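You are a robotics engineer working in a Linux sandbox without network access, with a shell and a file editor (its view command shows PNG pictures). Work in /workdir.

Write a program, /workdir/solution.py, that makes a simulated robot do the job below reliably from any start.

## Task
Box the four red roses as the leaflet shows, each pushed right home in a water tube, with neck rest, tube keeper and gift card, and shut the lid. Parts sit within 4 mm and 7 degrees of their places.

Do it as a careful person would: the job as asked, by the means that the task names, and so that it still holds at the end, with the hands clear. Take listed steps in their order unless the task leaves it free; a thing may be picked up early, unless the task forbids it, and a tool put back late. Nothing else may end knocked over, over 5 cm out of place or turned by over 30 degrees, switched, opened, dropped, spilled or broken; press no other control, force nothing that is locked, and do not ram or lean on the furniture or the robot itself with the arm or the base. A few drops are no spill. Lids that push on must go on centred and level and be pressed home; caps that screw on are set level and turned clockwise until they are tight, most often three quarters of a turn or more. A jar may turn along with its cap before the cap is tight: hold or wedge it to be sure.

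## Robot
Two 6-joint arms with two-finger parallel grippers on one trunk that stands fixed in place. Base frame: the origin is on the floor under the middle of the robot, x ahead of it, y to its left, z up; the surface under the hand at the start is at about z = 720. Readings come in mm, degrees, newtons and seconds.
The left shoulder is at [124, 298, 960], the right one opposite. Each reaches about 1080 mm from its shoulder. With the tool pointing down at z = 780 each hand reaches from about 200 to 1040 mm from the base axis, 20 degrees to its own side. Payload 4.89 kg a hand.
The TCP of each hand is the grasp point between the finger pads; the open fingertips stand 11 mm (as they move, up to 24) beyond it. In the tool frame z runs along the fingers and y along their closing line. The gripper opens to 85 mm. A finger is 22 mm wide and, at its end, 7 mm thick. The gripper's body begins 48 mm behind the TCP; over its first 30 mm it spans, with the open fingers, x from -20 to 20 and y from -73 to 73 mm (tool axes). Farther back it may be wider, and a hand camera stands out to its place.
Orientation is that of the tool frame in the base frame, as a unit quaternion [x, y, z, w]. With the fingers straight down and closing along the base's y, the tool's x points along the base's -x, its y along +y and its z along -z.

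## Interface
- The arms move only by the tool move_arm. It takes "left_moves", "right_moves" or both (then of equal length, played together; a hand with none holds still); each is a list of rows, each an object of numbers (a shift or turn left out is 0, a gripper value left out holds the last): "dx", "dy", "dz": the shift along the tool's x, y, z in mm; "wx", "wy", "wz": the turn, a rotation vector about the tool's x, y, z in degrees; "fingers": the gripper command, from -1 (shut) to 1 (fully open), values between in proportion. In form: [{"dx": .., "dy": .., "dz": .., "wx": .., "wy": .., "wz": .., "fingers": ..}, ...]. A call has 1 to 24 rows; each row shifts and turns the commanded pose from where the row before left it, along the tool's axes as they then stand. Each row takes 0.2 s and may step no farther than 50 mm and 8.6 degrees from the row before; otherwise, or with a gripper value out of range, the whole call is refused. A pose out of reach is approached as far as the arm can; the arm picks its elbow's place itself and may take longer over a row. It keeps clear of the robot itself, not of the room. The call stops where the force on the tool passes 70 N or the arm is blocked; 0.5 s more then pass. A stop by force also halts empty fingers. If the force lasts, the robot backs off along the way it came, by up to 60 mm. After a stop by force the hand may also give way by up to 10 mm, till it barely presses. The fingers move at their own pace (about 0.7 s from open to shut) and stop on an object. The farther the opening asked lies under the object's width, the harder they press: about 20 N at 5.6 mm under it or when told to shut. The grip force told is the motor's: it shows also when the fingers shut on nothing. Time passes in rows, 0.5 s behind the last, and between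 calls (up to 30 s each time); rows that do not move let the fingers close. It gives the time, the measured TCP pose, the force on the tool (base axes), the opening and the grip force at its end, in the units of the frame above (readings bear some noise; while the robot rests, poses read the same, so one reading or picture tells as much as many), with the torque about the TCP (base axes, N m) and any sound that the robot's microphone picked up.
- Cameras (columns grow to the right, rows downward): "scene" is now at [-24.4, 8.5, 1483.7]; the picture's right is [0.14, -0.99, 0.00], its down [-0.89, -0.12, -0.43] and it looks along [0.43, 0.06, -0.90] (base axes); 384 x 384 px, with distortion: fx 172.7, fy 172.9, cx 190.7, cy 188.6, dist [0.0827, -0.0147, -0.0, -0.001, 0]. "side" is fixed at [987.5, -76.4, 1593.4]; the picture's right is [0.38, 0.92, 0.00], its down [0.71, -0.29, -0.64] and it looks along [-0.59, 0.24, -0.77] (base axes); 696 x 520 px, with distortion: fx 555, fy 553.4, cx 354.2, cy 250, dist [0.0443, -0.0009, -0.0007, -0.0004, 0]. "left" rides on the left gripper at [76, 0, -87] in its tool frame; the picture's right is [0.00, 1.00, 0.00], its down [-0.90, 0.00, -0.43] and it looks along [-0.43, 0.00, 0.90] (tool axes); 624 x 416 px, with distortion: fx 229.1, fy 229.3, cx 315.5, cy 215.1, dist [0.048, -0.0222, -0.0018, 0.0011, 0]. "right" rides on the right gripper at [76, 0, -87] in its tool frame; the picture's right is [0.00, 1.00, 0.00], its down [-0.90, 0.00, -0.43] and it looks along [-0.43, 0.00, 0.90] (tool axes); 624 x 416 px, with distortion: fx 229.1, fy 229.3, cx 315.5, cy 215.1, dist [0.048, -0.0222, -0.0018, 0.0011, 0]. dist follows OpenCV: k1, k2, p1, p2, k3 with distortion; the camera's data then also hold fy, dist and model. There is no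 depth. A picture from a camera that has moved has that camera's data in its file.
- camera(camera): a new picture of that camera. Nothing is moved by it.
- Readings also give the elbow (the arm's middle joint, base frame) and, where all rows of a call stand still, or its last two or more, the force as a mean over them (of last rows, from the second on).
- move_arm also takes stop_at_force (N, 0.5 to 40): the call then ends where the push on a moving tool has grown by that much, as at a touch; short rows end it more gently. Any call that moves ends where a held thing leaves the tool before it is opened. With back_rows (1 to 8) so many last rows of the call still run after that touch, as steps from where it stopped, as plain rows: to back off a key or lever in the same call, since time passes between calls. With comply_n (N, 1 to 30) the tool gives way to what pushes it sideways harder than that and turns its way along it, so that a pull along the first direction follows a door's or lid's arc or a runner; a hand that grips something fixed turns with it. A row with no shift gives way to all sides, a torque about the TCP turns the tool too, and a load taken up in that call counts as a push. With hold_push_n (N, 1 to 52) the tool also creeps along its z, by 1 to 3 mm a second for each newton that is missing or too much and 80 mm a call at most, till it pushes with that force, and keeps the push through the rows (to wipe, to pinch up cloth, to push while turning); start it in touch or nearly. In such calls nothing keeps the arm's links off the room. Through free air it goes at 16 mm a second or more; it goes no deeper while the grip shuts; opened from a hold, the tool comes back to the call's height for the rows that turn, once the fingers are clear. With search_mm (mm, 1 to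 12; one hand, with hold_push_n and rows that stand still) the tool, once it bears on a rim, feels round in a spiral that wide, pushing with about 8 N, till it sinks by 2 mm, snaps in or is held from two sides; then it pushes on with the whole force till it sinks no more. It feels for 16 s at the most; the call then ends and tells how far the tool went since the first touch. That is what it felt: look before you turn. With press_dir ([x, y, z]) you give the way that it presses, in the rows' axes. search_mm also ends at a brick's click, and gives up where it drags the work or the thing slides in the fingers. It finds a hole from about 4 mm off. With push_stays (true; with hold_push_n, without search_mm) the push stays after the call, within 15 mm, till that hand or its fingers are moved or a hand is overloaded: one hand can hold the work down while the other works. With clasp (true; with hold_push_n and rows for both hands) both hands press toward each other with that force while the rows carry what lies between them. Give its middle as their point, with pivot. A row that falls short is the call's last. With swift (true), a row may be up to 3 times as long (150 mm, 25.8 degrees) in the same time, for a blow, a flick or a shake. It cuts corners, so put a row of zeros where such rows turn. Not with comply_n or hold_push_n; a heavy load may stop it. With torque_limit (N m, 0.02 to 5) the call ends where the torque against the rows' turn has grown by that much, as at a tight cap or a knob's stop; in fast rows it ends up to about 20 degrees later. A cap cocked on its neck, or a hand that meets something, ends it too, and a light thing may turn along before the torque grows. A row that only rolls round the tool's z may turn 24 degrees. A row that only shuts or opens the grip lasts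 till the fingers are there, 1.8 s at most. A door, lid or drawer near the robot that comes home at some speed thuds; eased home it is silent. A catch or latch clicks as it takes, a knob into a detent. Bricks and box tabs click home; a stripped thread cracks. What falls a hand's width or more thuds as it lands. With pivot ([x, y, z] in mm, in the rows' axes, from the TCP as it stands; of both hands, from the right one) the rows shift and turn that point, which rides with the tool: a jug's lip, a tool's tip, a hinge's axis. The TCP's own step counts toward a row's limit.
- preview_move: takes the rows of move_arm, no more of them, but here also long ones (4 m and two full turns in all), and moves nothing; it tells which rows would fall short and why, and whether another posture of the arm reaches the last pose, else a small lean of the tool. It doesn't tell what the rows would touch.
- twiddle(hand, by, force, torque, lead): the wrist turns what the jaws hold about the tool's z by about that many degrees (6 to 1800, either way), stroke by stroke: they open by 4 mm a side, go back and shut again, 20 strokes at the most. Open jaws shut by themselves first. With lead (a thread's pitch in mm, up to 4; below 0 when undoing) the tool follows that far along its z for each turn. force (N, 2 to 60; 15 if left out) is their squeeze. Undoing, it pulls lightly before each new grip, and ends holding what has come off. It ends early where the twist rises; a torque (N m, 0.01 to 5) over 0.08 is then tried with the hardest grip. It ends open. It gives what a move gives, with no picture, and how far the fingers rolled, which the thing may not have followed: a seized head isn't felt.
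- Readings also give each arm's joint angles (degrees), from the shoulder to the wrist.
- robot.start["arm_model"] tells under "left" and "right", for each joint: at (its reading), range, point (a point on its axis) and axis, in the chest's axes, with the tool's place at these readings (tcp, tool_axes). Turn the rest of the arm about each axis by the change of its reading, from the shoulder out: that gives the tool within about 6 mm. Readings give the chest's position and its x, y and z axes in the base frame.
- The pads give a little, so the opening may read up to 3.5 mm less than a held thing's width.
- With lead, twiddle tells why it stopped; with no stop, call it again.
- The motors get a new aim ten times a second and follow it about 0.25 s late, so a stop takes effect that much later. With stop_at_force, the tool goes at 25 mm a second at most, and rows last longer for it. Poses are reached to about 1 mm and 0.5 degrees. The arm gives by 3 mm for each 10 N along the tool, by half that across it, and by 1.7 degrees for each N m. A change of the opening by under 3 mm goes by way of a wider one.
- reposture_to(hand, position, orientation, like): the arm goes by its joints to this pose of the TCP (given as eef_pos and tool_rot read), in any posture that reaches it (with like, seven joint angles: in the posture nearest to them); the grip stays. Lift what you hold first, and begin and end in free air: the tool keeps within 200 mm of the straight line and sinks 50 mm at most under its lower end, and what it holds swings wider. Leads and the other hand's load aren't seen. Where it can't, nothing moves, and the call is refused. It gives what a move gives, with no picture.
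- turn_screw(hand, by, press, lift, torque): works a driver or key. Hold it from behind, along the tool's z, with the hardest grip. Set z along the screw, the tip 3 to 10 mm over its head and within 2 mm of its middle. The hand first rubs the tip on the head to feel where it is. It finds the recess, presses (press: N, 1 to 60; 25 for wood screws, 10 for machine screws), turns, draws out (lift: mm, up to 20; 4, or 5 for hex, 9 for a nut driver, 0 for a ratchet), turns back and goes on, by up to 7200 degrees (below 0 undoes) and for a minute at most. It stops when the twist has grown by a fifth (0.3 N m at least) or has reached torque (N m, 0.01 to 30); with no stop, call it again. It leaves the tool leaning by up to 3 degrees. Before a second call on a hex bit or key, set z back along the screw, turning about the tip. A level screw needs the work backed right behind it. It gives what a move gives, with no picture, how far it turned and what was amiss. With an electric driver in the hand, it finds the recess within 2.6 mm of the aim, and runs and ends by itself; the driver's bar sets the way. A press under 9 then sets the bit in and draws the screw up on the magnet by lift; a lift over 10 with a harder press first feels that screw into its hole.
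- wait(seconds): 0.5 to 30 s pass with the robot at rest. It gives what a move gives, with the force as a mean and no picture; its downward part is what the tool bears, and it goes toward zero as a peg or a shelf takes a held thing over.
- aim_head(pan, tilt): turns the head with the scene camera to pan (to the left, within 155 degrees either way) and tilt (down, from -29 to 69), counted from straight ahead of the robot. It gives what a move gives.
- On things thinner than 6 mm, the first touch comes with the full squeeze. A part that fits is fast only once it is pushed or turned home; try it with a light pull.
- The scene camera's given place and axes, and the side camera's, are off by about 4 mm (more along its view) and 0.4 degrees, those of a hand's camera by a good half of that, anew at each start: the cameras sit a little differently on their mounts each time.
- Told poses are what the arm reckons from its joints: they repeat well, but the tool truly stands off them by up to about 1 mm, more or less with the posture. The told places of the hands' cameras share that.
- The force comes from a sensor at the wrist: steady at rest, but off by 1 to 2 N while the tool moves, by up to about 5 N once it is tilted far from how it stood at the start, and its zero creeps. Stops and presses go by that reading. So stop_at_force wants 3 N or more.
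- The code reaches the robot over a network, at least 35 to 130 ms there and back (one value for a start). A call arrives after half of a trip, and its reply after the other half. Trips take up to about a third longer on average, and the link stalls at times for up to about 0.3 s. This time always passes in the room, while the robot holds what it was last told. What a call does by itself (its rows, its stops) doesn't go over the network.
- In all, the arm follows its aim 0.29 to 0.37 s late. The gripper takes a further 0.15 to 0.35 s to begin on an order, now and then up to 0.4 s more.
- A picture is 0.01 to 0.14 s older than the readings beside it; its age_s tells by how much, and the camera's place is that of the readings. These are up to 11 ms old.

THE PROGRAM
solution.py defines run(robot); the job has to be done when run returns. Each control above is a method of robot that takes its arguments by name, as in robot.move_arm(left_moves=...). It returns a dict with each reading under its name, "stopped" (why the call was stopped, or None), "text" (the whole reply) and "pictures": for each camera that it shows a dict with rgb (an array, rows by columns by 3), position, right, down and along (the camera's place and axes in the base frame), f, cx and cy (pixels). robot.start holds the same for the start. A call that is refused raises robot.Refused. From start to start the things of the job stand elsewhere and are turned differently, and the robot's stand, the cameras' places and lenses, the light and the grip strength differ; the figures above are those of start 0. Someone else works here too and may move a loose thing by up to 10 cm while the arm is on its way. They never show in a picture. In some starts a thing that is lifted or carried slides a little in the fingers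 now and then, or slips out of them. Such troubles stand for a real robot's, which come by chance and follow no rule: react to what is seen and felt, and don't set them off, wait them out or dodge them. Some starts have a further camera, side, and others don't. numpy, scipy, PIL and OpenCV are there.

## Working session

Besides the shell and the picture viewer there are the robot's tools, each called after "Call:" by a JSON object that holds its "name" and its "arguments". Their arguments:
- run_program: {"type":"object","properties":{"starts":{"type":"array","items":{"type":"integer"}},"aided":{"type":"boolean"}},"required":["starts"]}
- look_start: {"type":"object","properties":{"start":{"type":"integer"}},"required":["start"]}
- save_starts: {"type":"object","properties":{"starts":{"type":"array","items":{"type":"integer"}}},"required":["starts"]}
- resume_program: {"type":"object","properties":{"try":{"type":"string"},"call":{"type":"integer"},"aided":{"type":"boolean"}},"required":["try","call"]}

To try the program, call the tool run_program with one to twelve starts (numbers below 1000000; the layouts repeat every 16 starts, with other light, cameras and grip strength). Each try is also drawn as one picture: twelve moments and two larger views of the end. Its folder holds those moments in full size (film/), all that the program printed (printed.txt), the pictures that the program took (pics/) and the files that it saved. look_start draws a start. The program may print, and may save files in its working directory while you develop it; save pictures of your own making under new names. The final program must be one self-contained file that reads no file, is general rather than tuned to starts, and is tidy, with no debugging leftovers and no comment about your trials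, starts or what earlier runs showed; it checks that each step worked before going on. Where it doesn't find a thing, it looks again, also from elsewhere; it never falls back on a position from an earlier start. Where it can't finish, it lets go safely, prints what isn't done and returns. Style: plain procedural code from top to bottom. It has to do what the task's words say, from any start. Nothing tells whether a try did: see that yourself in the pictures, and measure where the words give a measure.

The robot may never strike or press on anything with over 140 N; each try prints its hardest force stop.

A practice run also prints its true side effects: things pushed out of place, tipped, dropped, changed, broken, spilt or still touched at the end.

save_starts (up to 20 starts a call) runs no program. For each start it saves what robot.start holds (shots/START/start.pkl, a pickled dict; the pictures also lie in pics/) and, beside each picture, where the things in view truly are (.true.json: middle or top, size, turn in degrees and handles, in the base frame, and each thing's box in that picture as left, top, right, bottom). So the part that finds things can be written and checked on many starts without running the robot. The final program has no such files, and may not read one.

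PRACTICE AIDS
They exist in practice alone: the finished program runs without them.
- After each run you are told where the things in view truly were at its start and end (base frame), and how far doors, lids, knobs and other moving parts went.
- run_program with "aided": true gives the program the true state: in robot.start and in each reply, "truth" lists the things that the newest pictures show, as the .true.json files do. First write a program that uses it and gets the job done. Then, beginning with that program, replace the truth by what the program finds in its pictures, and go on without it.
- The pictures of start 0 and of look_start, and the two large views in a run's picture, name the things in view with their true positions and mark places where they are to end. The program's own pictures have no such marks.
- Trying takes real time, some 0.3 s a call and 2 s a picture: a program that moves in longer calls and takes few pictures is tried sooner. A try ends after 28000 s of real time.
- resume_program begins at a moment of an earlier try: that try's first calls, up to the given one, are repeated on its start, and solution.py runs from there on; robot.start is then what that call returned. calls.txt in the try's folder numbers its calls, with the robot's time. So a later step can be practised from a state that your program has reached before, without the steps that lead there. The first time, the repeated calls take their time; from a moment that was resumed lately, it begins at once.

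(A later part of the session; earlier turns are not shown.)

View /workdir/pics/a.png

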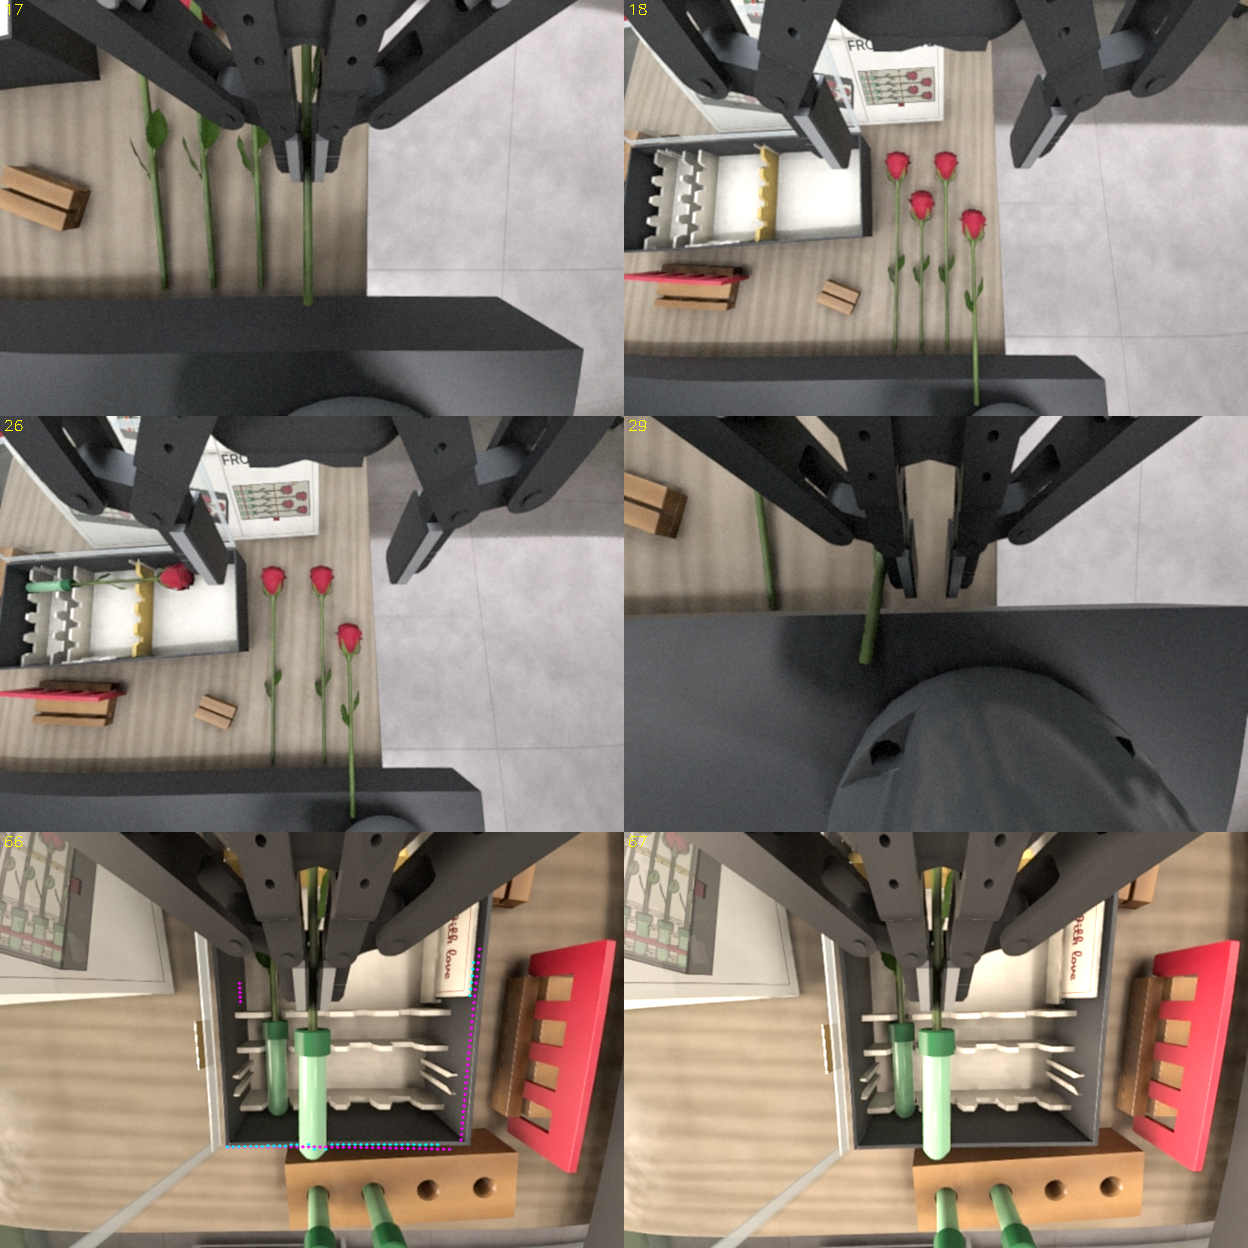

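```bash
cd /workdir && wc -l src/*.py && cat src/a_base.py src/b_box.py
```

```text
   264 src/a_base.py
  1621 src/all.py
    92 src/b_box.py
   304 src/c_parts.py
   208 src/d_arm.py
   160 src/e_flat.py
   274 src/e_g.py
   233 src/f_rose.py
    86 src/h_run.py
  3242 total
"""Boxes four red roses: card, neck rest, roses in water tubes, tube keeper, lid.

Lengths are in mm and angles in degrees. A pose is a pair (position, rotation matrix).
The box's frame has its origin on the table under its middle; u runs towards the
roses' heads, v towards the hinge, z up. The right hand does the work and sees
with its own camera.
"""
from functools import partial
from itertools import islice, product

import cv2
import numpy as np
from scipy.ndimage import map_coordinates
from scipy.optimize import least_squares
from scipy.spatial import ConvexHull, KDTree
from scipy.spatial.transform import Rotation

TABLE = 720.0
UP = np.array([0.0, 0.0, 1.0])
DOWN = np.diag([-1.0, 1.0, -1.0])
CAMERA = np.array([76.0, 0.0, -87.0])
FINGERTIP = 24.0
LEFT_ASIDE = ((np.array([500.0, 330, 1350]), DOWN), (np.array([350.0, 245, 1440]), DOWN))
RIGHT_ASIDE = (np.array([430.0, -400, 1120]), DOWN)

BOX_OUTER = (183.0, 84.0)
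BOX_INNER = (180.0, 80.9)
BOX_FLOOR, BOX_RIM = 4.2, 64.0
LANES = (51.0, 17.0, -17.0, -51.0)
LONG, SHORT = 334.0, 264.0
ROSE_LENGTHS = (SHORT, LONG, SHORT, LONG)
HEAD_INSET, HEAD_RADIUS, STEM_RADIUS = 26.0, 23.0, 2.95
TUBE_MOUTH, TUBE_END = 64.5, -12.5
RACKED_MOUTH, LOOSE_MOUTH = TABLE + 85, TABLE + 77
GRIP_AT = 86.0
GOES = 8

state = {}


# ---------------------------------------------------------------- geometry

def turn(vector):
    return Rotation.from_rotvec(vector, degrees=True).as_matrix()


def rx(angle):
    return turn([angle, 0, 0])


def ry(angle):
    return turn([0, angle, 0])


def rz(angle):
    return turn([0, 0, angle])


def unit(vector):
    return vector / np.linalg.norm(vector, axis=-1, keepdims=True)


def distance(first, second):
    return np.linalg.norm(np.subtract(first, second), axis=-1)


def heading(vector):
    return np.degrees(np.arctan2(vector[1], vector[0]))


def angle_between(first, second):
    return np.degrees(Rotation.from_matrix(first.T @ second).magnitude())


def on_table(x, y, yaw):
    return np.array([x, y, TABLE]), rz(yaw)


def to_world(pose, points):
    return np.asarray(points, float) @ pose[1].T + pose[0]


def to_local(pose, points):
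    return (np.asarray(points, float) - pose[0]) @ pose[1]


def compose(frame, pose):
    return to_world(frame, pose[0]), frame[1] @ pose[1]


def shifted(pose, shift):
    return pose[0] + shift, pose[1]


def upright(pose):
    return pose[0], rz(heading(pose[1][:, 0]))


def inverse(pose):
    return -pose[0] @ pose[1], pose[1].T


def moved(pose, change, axes=np.eye(3)):
    """The pose shifted, and turned about its origin, by a six-vector along the given axes."""
    return pose[0] + axes @ change[:3], turn(axes @ change[3:]) @ pose[1]


# ---------------------------------------------------------------- pictures

def tool_pose(reply, hand):
    return (np.array(reply[hand + '_eef_pos'], float),
            Rotation.from_quat(reply[hand + '_tool_rot']).as_matrix())


def make_view(picture, reply, hand):
    """A hand camera's picture in linear light, with the hand's pose and opening."""
    tool = tool_pose(reply, hand)
    if hand not in state['mount']:
        axes = Rotation.from_matrix(np.c_[picture['right'], picture['down'], picture['along']]).as_matrix()
        state['mount'][hand] = compose(inverse(tool), (picture['position'], axes))
    light = cv2.GaussianBlur((picture['rgb'].astype(np.float32) / 255) ** 2.2, (0, 0), 0.6)
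    state['white'].setdefault(hand, np.full(3, np.percentile(light, 98)))
    return {'hand': hand, 'tool': tool, 'gap': reply[hand + '_finger_gap'], 'light': light,
            'focal': np.array([picture['f'], picture.get('fy', picture['f'])]),
            'centre': np.array([picture['cx'], picture['cy']]),
            'dist': np.array(picture.get('dist', np.zeros(5)), float)}


def camera_of(view):
    return compose(view['tool'], state['mount'][view['hand']])


def project(view, points):
    """Pixels of points; those behind the camera or far aside land outside the picture."""
    q = to_local(camera_of(view), points)
    depth = np.maximum(q[..., 2], np.hypot(q[..., 0], q[..., 1]) / 1.85 + 1e-6)
    x, y = q[..., 0] / depth, q[..., 1] / depth
    k1, k2, p1, p2, k3 = view['dist']
    r = x * x + y * y
    scale = np.where(depth > q[..., 2], 9, 1 + r * (k1 + r * (k2 + r * k3)))
    return np.stack([x * scale + 2 * p1 * x * y + p2 * (r + 2 * x * x),
                     y * scale + 2 * p2 * x * y + p1 * (r + 2 * y * y)], -1) * view['focal'] + view['centre']


def at_height(view, pixels, z):
    """Where the rays through pixels come down to the height z."""
    (fx, fy), (cx, cy) = view['focal'], view['centre']
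    flat = cv2.undistortPoints(np.asarray(pixels, float).reshape(-1, 1, 2),
                               np.array([[fx, 0, cx], [0, fy, cy], [0, 0, 1]]), view['dist'])[:, 0]
    eye, axes = camera_of(view)
    way = np.c_[flat, np.ones(len(flat))] @ axes.T
    return eye + way * ((z - eye[2]) / np.minimum(way[:, 2], -1e-3))[:, None]


def sample(image, pixels, order=1):
    return map_coordinates(image, [pixels[..., 1], pixels[..., 0]], order=order, mode='nearest')


def fingertip(gap):
    """How far the fingertips stand beyond the TCP at an opening."""
    return FINGERTIP - 12.5 * (gap / 85) ** 2


def in_sight(view, points):
    """Whether points lie in the picture and not behind the hand's own fingers."""
    pixels = project(view, points)
    seen = ((pixels > 4) & (pixels < np.subtract(view['light'].shape[1::-1], 5))).all(-1)
    eye = state['mount'][view['hand']][0]
    way = to_local(view['tool'], points) - eye
    half = view['gap'] / 2
    tip = fingertip(view['gap']) + 1
    for x in (11, 0, -11):
        share = (x - eye[0]) / np.minimum(way[..., 0], -1e-3)
        y, z = np.abs(eye[1] + share * way[..., 1]), eye[2] + share * way[..., 2]
        finger = (z < tip) & (y > half - 2) & (y < half + 17 + 1.6 * np.maximum(0, tip - 24 - z))
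        seen &= ~((share < 1) & (finger | (z < -48)))
    return seen


def cue(view, name):
    """A picture that is high where the named colour or quality shows."""
    light = view['light'] / state['white'][view['hand']]
    if name == 'bright':
        return light.mean(2)
    if name == 'warm':
        return 4 * (light[..., 0] - light[..., 2])
    if name not in view:
        red, green, blue = np.log(light + 0.006).transpose(2, 0, 1)
        rg, gb = red - green, green - blue
        view[name] = np.clip({
            'red': lambda: (rg - 0.5) / 1.2,
            'yellow': lambda: np.minimum((gb - rg) / 0.75, (rg + 0.1) / 0.25),
            'stem': lambda: np.minimum((gb - 0.26) / 0.7, (0.25 - rg) / 0.5),
            'tube': lambda: (0.05 - rg - 0.4 * gb) / 0.5,
            'white': lambda: np.minimum(1.15 - (np.abs(rg) + np.abs(gb)) / 0.4, (np.exp(green) - 0.08) / 0.25),
            'ink': lambda: cv2.dilate(np.minimum((rg - gb - 0.05) / 0.2, cv2.morphologyEx(
                cue(view, 'white'), cv2.MORPH_CLOSE, np.ones((9, 9)))), np.ones((3, 5))),
        }[name](), 0, 1)
    return view[name]


def steepest(profiles, steps):
    """Where each profile rises most over 2 px, by how much, and whether that is short of its ends."""
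    rise = profiles[:, 8:] - profiles[:, :-8]
    best = np.clip(rise.argmax(1), 1, rise.shape[1] - 2)
    before, peak, after = (rise[np.arange(len(rise)), best + k] for k in (-1, 0, 1))
    between = np.clip(0.125 * (before - after) / np.minimum(before - 2 * peak + after, -1e-9), -0.25, 0.25)
    return steps[best + 4] + between, peak, best == rise.argmax(1)


def find_edges(view, name, points, along, outward, reach):
    """Looks across model edges for the named cue's edge: a rise of light, or the end of a colour.

    Returns which points found one, the pixels found and the edges' normals in the picture."""
    pixels = project(view, points)
    normal = unit((project(view, points + along) - pixels)[:, ::-1] * [-1, 1] + 1e-9)
    normal *= np.sign(((project(view, points + outward) - pixels) * normal).sum(1))[:, None]
    steps = np.arange(-reach - 1, reach + 1.01, 0.25)
    profiles = sample(cue(view, name), pixels[:, None] + normal[:, None] * steps[:, None], order=3)
    if name in ('bright', 'warm'):
        offset, rise, inner = steepest(profiles, steps)
        return inner & (rise > 0.04), pixels + normal * offset[:, None], normal
    offset, rise, inner = steepest(-profiles, steps)
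    pixels = pixels + normal * offset[:, None]
    # A colour spreads towards the darker side, so the edge itself is then taken from the light.
    steps = np.arange(-3.25, 3.26, 0.25)
    across = pixels[:, None] + normal[:, None] * steps[:, None]
    light = np.stack([sample(view['light'][..., k], across, order=3) for k in range(3)], -1)
    offset, _, sharp = steepest((light * (light[:, -3:-2] - light[:, 2:3])).sum(-1), steps)
    return inner & (rise > 0.2), pixels + normal * (offset * sharp)[:, None], normal


def fit_edges(edges_of, pose_of, slack, reaches):
    """Finds the change, within about its slack, that lays model edges on those in the pictures.

    edges_of(pose) lists (view, cue name, held, points, along, outward): edges in the frame of
    the pose or, if held, of the tool. Returns the pose and the share of the edges in sight that agree."""
    slack = np.array(slack, float)
    free = slack > 0
    change = np.zeros(len(slack))
    for reach in reaches:
        pose, matches, expected = pose_of(change), [], 0
        for view, name, held, points, along, outward in edges_of(pose):
            frame = view['tool'] if held else pose
            world = to_world(frame, points)
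            seen = np.full(len(points), True) if held else in_sight(view, world)
            found, pixels, normal = find_edges(view, name, world, along @ frame[1].T, outward @ frame[1].T, reach)
            found &= seen
            expected += seen.sum()
            matches.append((view, held, points[found], pixels[found], normal[found]))

        def misses(values):
            change[free] = values
            trial = pose_of(change)
            across = [((project(view, to_world(view['tool'] if held else trial, points)) - pixels) * normal).sum(1)
                      for view, held, points, pixels, normal in matches]
            return np.concatenate(across)

        def costs(values):
            miss, scale = misses(values), reach / 5
            return np.r_[np.sign(miss) * scale * np.sqrt(np.log1p((miss / scale) ** 2)), values / slack[free]]

        rest = misses(least_squares(costs, change[free], x_scale=slack[free], xtol=1e-3, ftol=1e-4).x)
    return pose_of(change), (np.abs(rest) < 2).sum() / max(expected, 20)


# ---------------------------------------------------------------- seeing the box

def in_box(points):
    return (np.abs(to_local(state['box'], points)[..., :2]) < BOX_OUTER).all(-1)


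def through_opening(eye, points):
    """Whether points inside the box are in sight over its rim (all in the box's frame)."""
    share = (BOX_RIM - points[..., 2]) / (eye[..., 2] - points[..., 2])
    crossing = points + (eye - points) * share[..., None]
    return (np.abs(crossing[..., :2]) < np.subtract(BOX_INNER, 1)).all(-1)


def joined(edges):
    return [np.concatenate([np.broadcast_to(edge[k], np.shape(edge[0])) for edge in edges]) for k in range(3)]


def box_edges(view, box):
    """The dark walls' edges against the light floor, and the rim's against the warm table."""
    eye = to_local(box, camera_of(view)[0])
    floors, rims = [], []
    for axis, side in ((0, 1), (0, -1), (1, 1), (1, -1)):
        out, along = side * np.eye(3)[axis], np.eye(3)[1 - axis]
        run = np.arange(-BOX_INNER[1 - axis] + 4, BOX_INNER[1 - axis] - 3, 4.0)[:, None] * along
        floor = run + out * BOX_INNER[axis] + UP * BOX_FLOOR
        bare = (floor[:, 0] > 24) | ((np.abs(floor[:, 0] + 42) < 44) & (floor[:, 1] > 0))
        floors.append((floor[bare & through_opening(eye, floor)], along, -out))
        rim = run + out * BOX_OUTER[axis] + UP * BOX_RIM
        rims.append((rim[np.full(len(rim), eye @ out < BOX_OUTER[axis] - 1 and out[1] < 1)], along, out))
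    return [(view, 'bright', False, *joined(floors)), (view, 'warm', False, *joined(rims))]


def pad_edges(view):
    """The outline of the finger pads, at an opening of about 20 mm."""
    edges = []
    for side in (1, -1):
        corner = np.array([-9.8, side * (view['gap'] / 2 - 0.1), 21.9])
        edges += [(corner + np.linspace((2, 0, 0), (18, 0, 0), 7), (1, 0, 0), (0, -side, 1)),
                  (corner + np.linspace((0, 0, -3), (0, 0, -18), 7), (0, 0, 1), (-1, -side, 0)),
                  (corner + np.linspace((19.6, side * 1.5, 0), (19.6, side * 5, 0), 12), (0, 1, 0), (0, 0, 1))]
    return [(view, 'bright', True, *joined(edges))]


def fit_box(views, box, slack=10.0, reaches=(7, 4, 2.5)):
    return fit_edges(lambda pose: [edges for view in views for edges in box_edges(view, pose)],
                     lambda change: moved(box, change), [slack, slack, 0, 0, 0, slack / 2], reaches)


def fit_mount(views, box):
    """Finds how the camera sits on its hand, along with the box, from views with the hand turned apart."""
    hand = views[0]['hand']
    mount = state['mount'][hand]

    def pose_of(change):
        state['mount'][hand] = moved(mount, change[6:])
        return moved(box, change[:6])

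    return fit_edges(lambda pose: [edges for view in views for edges in box_edges(view, pose) + pad_edges(view)],
                     pose_of, [20, 20, 0, 0, 0, 10, 8, 8, 8, 1, 1, 1], (14, 9, 5, 3, 2))


def search_box(view, xs, ys, yaws):
    """The pose among those given where a light floor within dark walls best explains the picture."""
    level = np.log(np.clip(cv2.GaussianBlur(cue(view, 'bright'), (0, 0), 1.5), 0.03, 0.5))
    us, vs = np.arange(-160, 170, 25.0), np.arange(-60, 61, 30.0)
    walls = [(u, side * BOX_INNER[1], z) for u in us for side in (1, -1) for z in (15, 55)]
    walls += [(side * BOX_INNER[0], v, z) for v in vs for side in (1, -1) for z in (15, 35, 55)]
    floor = [(u, v, BOX_FLOOR) for u in np.r_[us, 170] for v in (-72, -34, 0, 34, 72)]
    points = np.array(walls + floor)
    dark = np.arange(len(points)) < len(walls)
    shifts = np.array([(x, y, 0) for x in xs for y in ys], float)
    best = (-np.inf, None)
    for yaw in yaws:
        box = on_table(0, 0, yaw)
        world = to_world(box, points) + shifts[:, None]
        eyes = to_local(box, camera_of(view)[0] - shifts)[:, None]
        seen = in_sight(view, world) & (dark | through_opening(eyes, points))
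        value = sample(level, project(view, world), order=0)
        light, shade = (((value * kind).sum(1) + 15 * doubt) / (kind.sum(1) + 15)
                        for kind, doubt in ((seen & ~dark, -3.5), (seen & dark, -0.7)))
        score = light - shade
        if score.max() > best[0]:
            best = (score.max(), on_table(*shifts[score.argmax(), :2], yaw))
    return best[1]


def balance_white(view, box):
    """Takes the box's light floor as white."""
    pixels = project(view, to_world(box, [(u, v, BOX_FLOOR) for u in range(30, 150, 10) for v in range(-40, 50, 10)]))
    state['white'][view['hand']] = np.median([sample(view['light'][..., k], pixels) for k in range(3)], 1)
```

```bash
cd /workdir && cat src/c_parts.py
```

```text
# ---------------------------------------------------------------- seeing the parts

def make_shape(colour, pieces):
    """A shape of one colour from convex pieces: points on its edges, with the two faces at each."""
    points, along, faces, hulls = [], [], [], []
    for corners in pieces:
        hull = ConvexHull(corners)
        hulls.append(hull.equations)
        for face, others in enumerate(hull.neighbors):
            for k, other in enumerate(others):
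                normals = hull.equations[[face, other], :3]
                if other > face and normals[0] @ normals[1] < 0.9999:
                    a, b = hull.points[np.delete(hull.simplices[face], k)]
                    count = int(max(distance(a, b) / 3, min(distance(a, b), 4), 1))
                    points += [a + (b - a) * (n + 0.5) / count for n in range(count)]
                    along += [unit(b - a)] * count
                    faces += [normals] * count
    return {'colour': colour, 'points': np.array(points), 'along': np.array(along), 'faces': np.array(faces),
            'hulls': hulls}


def slab(outline, thickness):
    return [(x, y, z) for x, z in outline for y in (-thickness / 2, thickness / 2)]


def bar(left, right, bottom, top, thickness=6.0):
    return slab([(x, z) for x in (left, right) for z in (bottom, top)], thickness)


def rod(*rings):
    """A round piece along x, from rings (x, radius)."""
    return [(x, r * np.cos(a), r * np.sin(a)) for x, r in rings for a in np.arange(20) * np.pi / 10]


def teeth():
    """The stretches between the lanes, each with whether a lane bounds it on the left and right."""
    ends = [-80.0, *sorted(LANES), 80.0]
    return [(a, b, a > -80, b < 80) for a, b in zip(ends, ends[1:])]


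# A flat part's frame has its origin in its middle, x along it and z up; a card's print faces y.
# Its spans are grips from edge to edge, each as (closing axis, x, z, width, opening beforehand).
CARD = {'name': 'gift card', 'length': 80.0, 'thickness': 2.0, 'height': 54.0, 'lean': 9.0,
        'place': (np.array([-42.7, -78.7, 31.2]), rz(0)), 'depth': 9.0, 'gap': 24.0, 'nearest': 205.0, 'shown': 29.0,
        'spans': [(0, 0, z, 80, 85) for z in (-4, 8, -14)] + [(2, x, 0, 54, 66) for x in (-29, 29)],
        'pinches': (0, 17, -17, 34, -34), 'press_at': 0.0, 'holder': (31, 17, 8),
        **make_shape('white', [bar(-40, 40, -27, 27, 2.0)])}
NECK_REST = {'name': 'neck rest', 'length': 160.0, 'thickness': 6.0, 'height': 38.0, 'lean': 0.0,
             'place': (np.array([11.8, 0.0, 23.2]), rz(-90)), 'depth': 16.0, 'gap': 18.0, 'nearest': 212.0, 'shown': 16.0,
             'spans': [(2, x, 0, 38, 50) for x in (-34, 34, -69, 69)],
             'pinches': (0, 34, -34), 'press_at': -4.0, 'holder': (57, 17, 9),
             **make_shape('yellow', [bar(-80, 80, -19, 4.5)] + [
                 slab([corner for z, inset in ((3, 3.6), (9, 3.6), (19, 10))
                       for corner in ((a + inset * left, z), (b - inset * right, z))], 6.0)
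                 for a, b, left, right in teeth()])}
KEEPER = {'name': 'tube keeper', 'length': 160.0, 'thickness': 6.0, 'height': 54.0, 'lean': 0.0,
          'place': (np.array([-145.0, 0.0, 31.2]), rz(-90)), 'depth': 16.0, 'gap': 18.0, 'nearest': 212.0, 'shown': 16.0,
          'spans': [(0, x, -14, 16, 27) for x in (0, -34, 34)] + [(2, x, 0, 54, 66) for x in (-34, 34, -69, 69)],
          'pinches': (0, 34, -34), 'press_at': 14.0, 'holder': (57, 17, 9),
          **make_shape('red', [bar(-80, 80, 9.5, 27)] + [
              bar(a + 9 * left, b - 9 * right, -27, 11) for a, b, left, right in teeth()])}
FLAT_PARTS = (CARD, NECK_REST, KEEPER)
LID_TAB = make_shape('red', [bar(-15, 15, -1.5, 1.5, 17.0)])
# A rose's frame has its origin at the cut end and x towards the head; a tube's is that of the rose it holds.
STEM = make_shape('stem', [rod((0, STEM_RADIUS), (215, STEM_RADIUS))])
TUBE = make_shape('tube', [rod((TUBE_MOUTH - 13, 10.6), (TUBE_MOUTH - 1.2, 10.6), (TUBE_MOUTH, 9.4)),
                           rod((TUBE_END, 2), (TUBE_END + 2.5, 6), (TUBE_END + 8, 8.4), (TUBE_MOUTH - 12, 8.4))])


def outline_edges(view, shape, pose, keep):
    """The shape's silhouette in a view; keep(points) picks the stretches to use."""
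    points, faces = shape['points'], shape['faces']
    eye = to_local(pose, camera_of(view)[0])
    sight = unit(points - eye)
    facing = np.einsum('ij,ikj->ik', sight, faces) < 0
    use = (facing[:, 0] != facing[:, 1]) & (True if keep is None else keep(points))
    points, along, sight = points[use], shape['along'][use], sight[use]
    outward = unit(np.cross(along, sight))
    outward *= np.sign((outward * faces[use].sum(1)).sum(1))[:, None]
    way = points + outward * 0.004 * distance(points, eye)[:, None] - eye
    clear = np.full(len(points), True)
    for planes in shape['hulls']:
        rate = way @ planes[:, :3].T
        crossing = -(planes[:, :3] @ eye + planes[:, 3]) / (rate + 1e-12)
        clear &= np.where(rate < 0, crossing, -np.inf).max(1) > np.where(rate > 0, crossing, np.inf).min(1)
    return view, shape['colour'], False, points[clear], along[clear], outward[clear]


def fit_shape(views, shape, pose, slack, reaches=(8, 5, 3), axes=np.eye(3), keep=None):
    return fit_edges(lambda trial: [outline_edges(view, shape, trial, keep) for view in views],
                     lambda change: moved(pose, change, axes), slack, reaches)


def better(*results):
    """Of results (pose, agreement), the one that agrees best."""
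    return max(results, key=lambda result: result[1])


def patches(view, colour, z, least, inside=False):
    """Patches of a colour on the work table, laid out at the height z, as (points, area), largest first."""
    count, labels = cv2.connectedComponents((cue(view, colour) > 0.5).astype(np.uint8))
    found = []
    for label in np.flatnonzero(np.bincount(labels.ravel())[1:] > 12) + 1:
        points = at_height(view, np.argwhere(labels == label)[:, ::-1], z)
        middle = points.mean(0)
        u, v, _ = to_local(state['box'], middle)
        area = cv2.contourArea(cv2.convexHull(points[:, :2].astype(np.float32)))
        if middle[0] > 140 and abs(u) < 520 and v < 170 and least < area < 30000 and (inside or not in_box(middle)):
            found.append((points, area))
    return sorted(found, key=lambda patch: -patch[1])


def long_axis(points):
    """Heading of a patch's long side, pointing to the robot's right."""
    way = np.linalg.eigh(np.cov(points[:, :2].T))[1][:, 1]
    return heading(way * -np.sign(way[1]))


def above_holder(part):
    """Picks the edges of a standing part that its holder leaves bare."""
    return lambda points: (points[:, 2] > 16 - part['height'] / 2) | (np.abs(points[:, 0]) > part['length'] * 0.4)


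def patch_length(points):
    return np.ptp(points @ rz(long_axis(points))[:, 0])


def marks(view, part, z):
    """Patches that may belong to a flat part, the likeliest first. The card is known by its print."""
    colour, length = ('ink', 58) if part is CARD else (part['colour'], part['length'])
    found = [points for points, _ in patches(view, colour, z, 250, inside=True)
             if 0.4 < patch_length(points) / length < 1.6]
    return sorted(found, key=lambda points: abs(patch_length(points) - length))


def find_standing(view, part):
    """A flat part that stands in its holder, as (pose, agreement)."""
    z = TABLE + 6 + part['height'] / 2
    slack, reaches = ([6, 6, 0, 0, 0, 10], (6, 4, 2.5)) if part is CARD else ([20, 20, 0, 0, 0, 20], (10, 6, 4, 2.5))
    best = (None, 0.0)
    for points in marks(view, part, z + 3)[:6]:
        for yaw in long_axis(points) + np.array([0, -12, 12]):
            guess = (np.r_[points[:, :2].mean(0), z], rz(yaw) @ rx(part['lean']))
            best = better(best, fit_shape([view], part, guess, slack, reaches, keep=above_holder(part)))
            if best[1] > 0.8:
                return best
    return best


def crossing(rays):
    """The point nearest to rays (eye, point on the ray)."""
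    across = [np.eye(3) - np.outer(unit(point - eye), unit(point - eye)) for eye, point in rays]
    return np.linalg.lstsq(sum(across), sum(a @ eye for a, (eye, _) in zip(across, rays)), rcond=None)[0]


def print_height(view, pose):
    """How far above the card's middle its print lies; it belongs in the upper half."""
    xs, zs = np.meshgrid(np.arange(-28.0, 29), np.arange(-14.0, 15))
    ink = sample(cue(view, 'ink'), project(view, to_world(pose, np.stack([xs, 0 * xs, zs], -1))))
    return (ink * zs).sum() / (ink.sum() + 20)


def fit_print(views, near, yaw):
    """A card that lies on the box's light floor, where only its printed border shows."""
    def edges_of(pose):
        return [(view, 'bright', False, *(column[through_opening(
            to_local(state['box'], camera_of(view)[0]), to_local(state['box'], to_world(pose, border[0])))]
            for column in border)) for view in views]

    border = joined([([(x, 1, side * 22.5) for x in range(-32, 33, 4)], (1, 0, 0), (0, 0, -side)) for side in (1, -1)]
                    + [([(side * 35.5, 1, z) for z in range(-20, 21, 4)], (0, 0, 1), (-side, 0, 0)) for side in (1, -1)])
    guesses = [(np.r_[near[:2], TABLE + BOX_FLOOR + 1] + rz(yaw) @ (0, aside, 0), rz(yaw) @ rx(90)) for aside in (-6, 6)]
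    return better(*(fit_edges(edges_of, partial(moved, guess), [4, 4, 0, 0, 0, 4], (6, 4, 2.5)) for guess in guesses))


def fit_fallen(views, part, near):
    """A flat part in any attitude near a point, from several views, as (pose, agreement)."""
    rays, yaws = [], []
    for view in views:
        for points in [points for points in marks(view, part, near[2]) if distance(points.mean(0), near) < 70][:1]:
            rays.append((camera_of(view)[0], points.mean(0)))
            yaws.append((len(points), long_axis(points)))
    if not rays:
        return None, 0.0
    middle = crossing(rays) if len(rays) > 1 else rays[0][1]
    middle[2] = np.clip(middle[2], TABLE, TABLE + 90)
    guesses = [(middle, rz(max(yaws)[1]) @ ry(pitch) @ rx(roll))
               for pitch in (0, -18, 18) for roll in range(-90, 90 if part is CARD else 270, 30)]
    rough = [fit_shape(views, part, guess, [12, 12, 12, 15, 12, 10], (14, 8, 5), guess[1]) for guess in guesses]
    pose, agreement = better(*(fit_shape(views, part, pose, [5, 5, 5, 8, 5, 5], (8, 5, 3), pose[1])
                               for pose, _ in sorted(rough, key=lambda result: -result[1])[:4]))
    rest = TABLE + part['thickness'] / 2 + BOX_FLOOR * in_box(pose[0])
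    if abs(pose[1][2, 1]) > 0.955 and pose[0][2] < rest + 4:
        flat = np.r_[pose[0][:2], rest], upright(pose)[1] @ rx(90 * np.sign(pose[1][2, 1]))
        pose, _ = fit_shape(views, part, flat, [3, 3, 0, 0, 0, 3], (5, 3))
    if part is CARD:
        eye, point = rays[0]
        on_floor = eye + (point - eye) * (TABLE + BOX_FLOOR - eye[2]) / (point[2] - eye[2])
        if in_box(on_floor):
            pose, agreement = better((pose, agreement), fit_print(views, on_floor, max(yaws)[1]))
        if sum(print_height(view, pose) for view in views) < -4 * pose[1][2, 2]:
            pose = pose[0], pose[1] @ rx(180)
    return pose, agreement


def fit_rose(views, rose, slack, reaches=(6, 4, 2.5)):
    """Fits a rose's leafless stretches, or its tube, along its own axes and about its grip point."""
    def bare(points):
        start = TUBE_MOUTH + 2 if rose['tubed'] else -1
        return ((points[:, 0] > start) & (points[:, 0] < 96)) | ((points[:, 0] > 165) & (points[:, 0] < 212))

    def edges_of(pose):
        shapes = [(STEM, bare), (TUBE, None)][:1 + rose['tubed']]
        return [outline_edges(view, shape, pose, keep) for view in views for shape, keep in shapes]

    pose, agreement = fit_edges(edges_of, lambda change: moved_at_grip(rose['pose'], change), slack, reaches)
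    return {**rose, 'pose': pose}, agreement


def moved_at_grip(pose, change):
    grip = (np.array([GRIP_AT, 0, 0]), np.eye(3))
    return compose(moved(compose(pose, grip), change, pose[1]), inverse(grip))


def lying_rose(tip, yaw, length):
    return np.r_[tip[:2], TABLE + 3], rz(yaw) @ ry(-np.degrees(20 / (length - HEAD_INSET)))


def along_stem(view, pose, xs, ys):
    """The light at the places xs along a stem, averaged over the places ys across it."""
    pixels = project(view, to_world(pose, [[(x, y, 0) for y in ys] for x in xs]))
    return np.stack([sample(view['light'][..., k], pixels).mean(1) for k in range(3)], -1)


def lying_cut_end(view, pose):
    """The x at which a lying stem stops being greener than what is beside it."""
    xs = np.arange(30, -30, -0.25)
    stem, beside = (np.log(cv2.GaussianBlur(along_stem(view, pose, xs, ys), (1, 13), 2) + 0.001)
                    for ys in ((-1.5, 0, 1.5), (-8, -7, -6, 6, 7, 8)))
    return xs[np.cumsum(np.clip((stem - beside) @ (-1, 1, 0) / 0.45, 0, 1) - 0.5).argmax()]


def held_cut_end(view, pose):
    """The x of the first marked change of colour outwards along a held stem."""
    xs = np.arange(9, -15, -0.25)
    level = np.log(along_stem(view, pose, xs, (-1.2, 0, 1.2)) + 0.004)
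    change = np.r_[distance(level[12:], level[:-12]), 9]
    first = np.argmax(change > 0.45)
    return xs[first + change[first:first + 12].argmax() + 6]


def find_roses(view):
    """Roses on the table, each as {'pose', 'length', 'tubed'}: red heads with a stem that leads away."""
    green = cv2.dilate(np.maximum(cue(view, 'stem'), cue(view, 'tube')), np.ones((2, 2)))
    green = green - cv2.medianBlur((green * 255).astype(np.uint8), 31) / 255
    ways = np.array([rz(yaw)[:, 0] for yaw in np.arange(-180, 180, 0.5)])
    asides = np.arange(-8, 9, 2.0)[:, None, None] * np.cross(UP, ways)
    reach = np.arange(40, 300, 4.0)
    roses = []
    for points, area in patches(view, 'red', TABLE + HEAD_RADIUS, 700):
        count = max(1, round(area / 2400))
        flat = points[:, :2].astype(np.float32)
        for head in cv2.kmeans(flat, count, None, (cv2.TERM_CRITERIA_MAX_ITER, 20, 0), 3, cv2.KMEANS_PP_CENTERS)[2]:
            lines = (np.r_[head, TABLE + HEAD_RADIUS] + asides[:, :, None] - ways[:, None] * reach[:, None]
                     - UP * np.minimum(reach / 13.5, 20)[:, None])
            value = sample(green, project(view, lines), order=0)
            score = value[..., reach < 235].mean(-1)
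            best = np.unravel_index(score.argmax(), score.shape)
            beyond = (reach > 258) & in_sight(view, lines[best])
            if score[best] < 0.3 or beyond.sum() < 4:
                continue
            length = LONG if value[best][beyond].mean() > 0.25 else SHORT
            tip = lines[best][0] - ways[best[1]] * (length - HEAD_INSET - reach[0])
            pose = lying_rose(tip, heading(ways[best[1]]), length)
            beside = to_world(pose, [(x, y, 6) for x in range(5, 60, 5) for y in (-5, 5)])
            tubed = bool(sample(cue(view, 'tube'), project(view, beside)).mean() > 0.3)
            rose, agreement = fit_rose([view], {'pose': pose, 'length': length, 'tubed': tubed}, [6, 10, 0, 0, 0, 3])
            if agreement > 0.4 and all(distance(rose['pose'][0], other['pose'][0]) > 15 for other in roses):
                roses.append(rose)
    return roses


def standing_tube(mouth):
    return np.asarray(mouth, float) - UP * TUBE_MOUTH, ry(-90)


def tube_top(points):
    return points[:, 0] > TUBE_MOUTH - 40


def find_tubes(view):
    """Poses of the upright tubes in a view from above."""
    tubes, eye = [], camera_of(view)[0]
    for points, _ in patches(view, 'tube', RACKED_MOUTH - 2, 200):
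        away = unit(points.mean(0) - eye)[:2] @ (points - eye)[:, :2].T
        for mouth in (points[away > away.max() - 21].mean(0), points.mean(0)):
            pose, agreement = fit_shape([view], TUBE, standing_tube(mouth), [10, 10, 0, 0, 0, 0], (6, 4, 2.5),
                                        keep=tube_top)
            if agreement > 0.5 and all(distance(pose[0], other[0]) > 15 for other in tubes):
                tubes.append(pose)
                break
    return tubes
```

```bash
cd /workdir && cat src/d_arm.py
```

```text
# ---------------------------------------------------------------- moving

class Setback(Exception):
    """One go at a step has failed; the step may be begun again."""


def call(control, **arguments):
    state['reply'] = getattr(state['robot'], control)(**arguments)
    state['snapped'] |= 'heard: snap' in state['reply']['text']
    return state['reply']


def hand_pose(hand='right'):
    return tool_pose(state['reply'], hand)


def rows_along(poses, hand, step, swing):
    rows, (position, axes) = [], hand_pose(hand)
    for target, facing in poses:
        spin = Rotation.from_matrix(axes.T @ facing).as_rotvec(degrees=True)
        count = int(max(distance(position, target) / step, np.linalg.norm(spin) / swing)) + 1
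        for k in range(count):
            shift = (target - position) @ axes @ turn(spin * k / count)
            rows.append(dict(zip(('dx', 'dy', 'dz', 'wx', 'wy', 'wz'), map(float, np.r_[shift, spin] / count))))
        position, axes = target, facing
    return rows


def play(rows, hand, **limits):
    """Plays rows and returns whether they ran to their end."""
    for first in range(0, len(rows), 24):
        reply = call('move_arm', **{hand + '_moves': rows[first:first + 24]}, **limits)
        if hand in state['held'] and ('left the tool' in (reply['stopped'] or '') or reply[hand + '_finger_gap'] < 0.6):
            set_gap(16, hand)
            raise Setback('it slipped out of the fingers')
        if reply['stopped'] or 'out of reach' in reply['text']:
            return False
    return True


def move(*poses, step=45.0, touch=None, hand='right'):
    """Moves along poses. With touch (N) it may end early at a touch; returns whether it went all the way."""
    limits = {'stop_at_force': touch} if touch else {}
    play(rows_along(poses, hand, step, min(step, 8.0)), hand, **limits)
    if len(poses) == 1 and 'left the tool' in (state['reply']['stopped'] or ''):
        # The fingers are empty and have only come off something that they bore on.
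        play(rows_along(poses, hand, step, min(step, 8.0)), hand, **limits)
    if touch and state['reply']['stopped']:
        return False
    position, axes = hand_pose(hand)
    if distance(position, poses[-1][0]) > 8 or angle_between(axes, poses[-1][1]) > 4:
        raise Setback('the arm could not get there')
    return True


def settle(pose, hand='right'):
    """Trims the hand's pose until it reads as asked."""
    for _ in range(4):
        position, axes = hand_pose(hand)
        if distance(position, pose[0]) < 0.6 and angle_between(axes, pose[1]) < 0.4:
            return
        play(rows_along([pose], hand, 45.0, 8.0) + [{}], hand)


def reachable(*poses, hand='right'):
    return 'every row is in reach' in state['robot'].preview_move(**{hand + '_moves': rows_along(poses, hand, 1e4, 360)})


def raised(pose, z):
    return np.r_[pose[0][:2], max(pose[0][2], z)], pose[1]


def way_to(pose, hand='right'):
    """The way to a pose above all that stands on the table; a wide turn goes through the forward heading."""
    start, end = raised(hand_pose(hand), TABLE + 180), raised(pose, TABLE + 180)
    middle = np.maximum((start[0] + end[0]) / 2, (330, -np.inf, 0)), DOWN
    return [start, middle, end, pose] if angle_between(start[1], end[1]) > 100 else [start, end, pose]


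def travel(pose, hand='right'):
    move(*way_to(pose, hand), hand=hand)


def set_gap(gap, hand='right'):
    state['held'].pop(hand, None)
    if abs(state['reply'][hand + '_finger_gap'] - gap) > 1:
        play([{'fingers': gap / 42.5 - 1}], hand)


def grip(width, pose, hand='right'):
    """Shuts the fingers on the thing at a pose, and notes how it sits in them and where it came from."""
    play([{'fingers': -1.0}], hand)
    if abs(state['reply'][hand + '_finger_gap'] - width) > min(max(1.2, width / 10), 4):
        set_gap(min(width + 12, 85), hand)
        raise Setback('the fingers did not close on it')
    state['held'][hand] = {'grasp': compose(inverse(hand_pose(hand)), pose), 'width': width, 'trail': [hand_pose(hand)]}


def holding_at(pose, hand='right'):
    """The tool's pose that brings the held thing to a pose."""
    return compose(pose, inverse(state['held'][hand]['grasp']))


def held_pose(hand='right'):
    return compose(hand_pose(hand), state['held'][hand]['grasp'])


def carry(*poses, step=45.0, hand='right'):
    """Moves the held thing through free air, noting the way so that it can be brought back."""
    state['held'][hand]['trail'] += poses
    move(*poses, step=step, hand=hand)


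def back_away(by, hand='right'):
    position, axes = hand_pose(hand)
    move((position - by * axes[:, 2], axes), step=15, hand=hand)


def put_back(hand):
    """Takes the held thing back along its way, and lets go of it where it was picked up."""
    held = state['held'][hand]
    source, *trail = held['trail']
    move(raised(hand_pose(hand), (trail or [source])[-1][0][2]), step=10, hand=hand)
    move(*trail[::-1], shifted(source, 15 * UP), hand=hand)
    settle(shifted(source, 15 * UP), hand)
    move(source, step=3, touch=5, hand=hand)
    set_gap(min(held['width'] + 10, 85), hand)
    back_away(40, hand)


# ---------------------------------------------------------------- looking

def look(hand='right'):
    reply = call('wait', seconds=0.5)
    return make_view(state['robot'].camera(camera=hand)['pictures'][hand], reply, hand)


def viewpoint(eye, yaw=0.0, tilt=0.0):
    """The tool's pose that puts its camera at a point of the box's frame."""
    axes = rz(yaw) @ ry(tilt) @ DOWN
    return to_world(state['box'], eye) - axes @ CAMERA, axes


def look_from(pose):
    travel(pose)
    return look()


def look_around(places):
    """Yields views from those of the places (u, v, height, tilt) that the open hand can reach."""
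    move(raised(hand_pose(), TABLE + 180))
    set_gap(85)
    for *eye, tilt in places:
        pose = viewpoint(eye, tilt=tilt)
        if reachable(*way_to(pose)):
            yield look_from(pose)


def find_box():
    """Finds the box from above, then measures it from three sides; the first time, the camera's mount too."""
    move(raised(hand_pose(), TABLE + 180))
    for place in ((450, -60, 1130), (420, 60, 1170), (500, -140, 1170)):
        set_gap(85)
        view = look_from((np.array(place, float), ry(8) @ DOWN))
        guess = search_box(view, np.arange(280, 700, 12), np.arange(-220, 260, 12), np.arange(-120, -59, 7.5))
        state['box'], agreement = fit_box([view], guess)
        if agreement < 0.25:
            continue
        set_gap(20)
        sides = [look_from(viewpoint(eye, yaw))
                 for eye, yaw in (((-40, 0, 215), -90), ((60, -30, 250), 0), ((160, 0, 215), 90))]
        mount = state['mount']['right']
        if state['calibrated']:
            state['box'], agreement = fit_box(sides, state['box'])
        else:
            balance_white(sides[1], state['box'])
            state['box'], agreement = fit_mount(sides, state['box'])
        if agreement > 0.55:
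            state.update(calibrated=True, box_moved=False)
            return
        state['mount']['right'] = mount
    raise Setback('the box is not in sight')


def box_stays(view):
    """Whether the box stands where it was last seen. A small shift is taken over."""
    box, agreement = fit_box([view], state['box'], 3, (5, 3, 2))
    ends = [(-150, 0, 0), (150, 0, 0)]
    shift = distance(to_world(box, ends), to_world(state['box'], ends)).max()
    if agreement < 0.4 or shift > 8:
        state['box_moved'] = True
        raise Setback('the box has moved')
    if shift > 1.8:
        state['box'] = box
    return shift <= 1.8


def hover_over_box(pose_of):
    """Holds the hand at pose_of(), which depends on the box, and makes sure of the box from there."""
    for _ in range(3):
        move(pose_of())
        settle(pose_of())
        view = look()
        if box_stays(view):
            break
    return view
```

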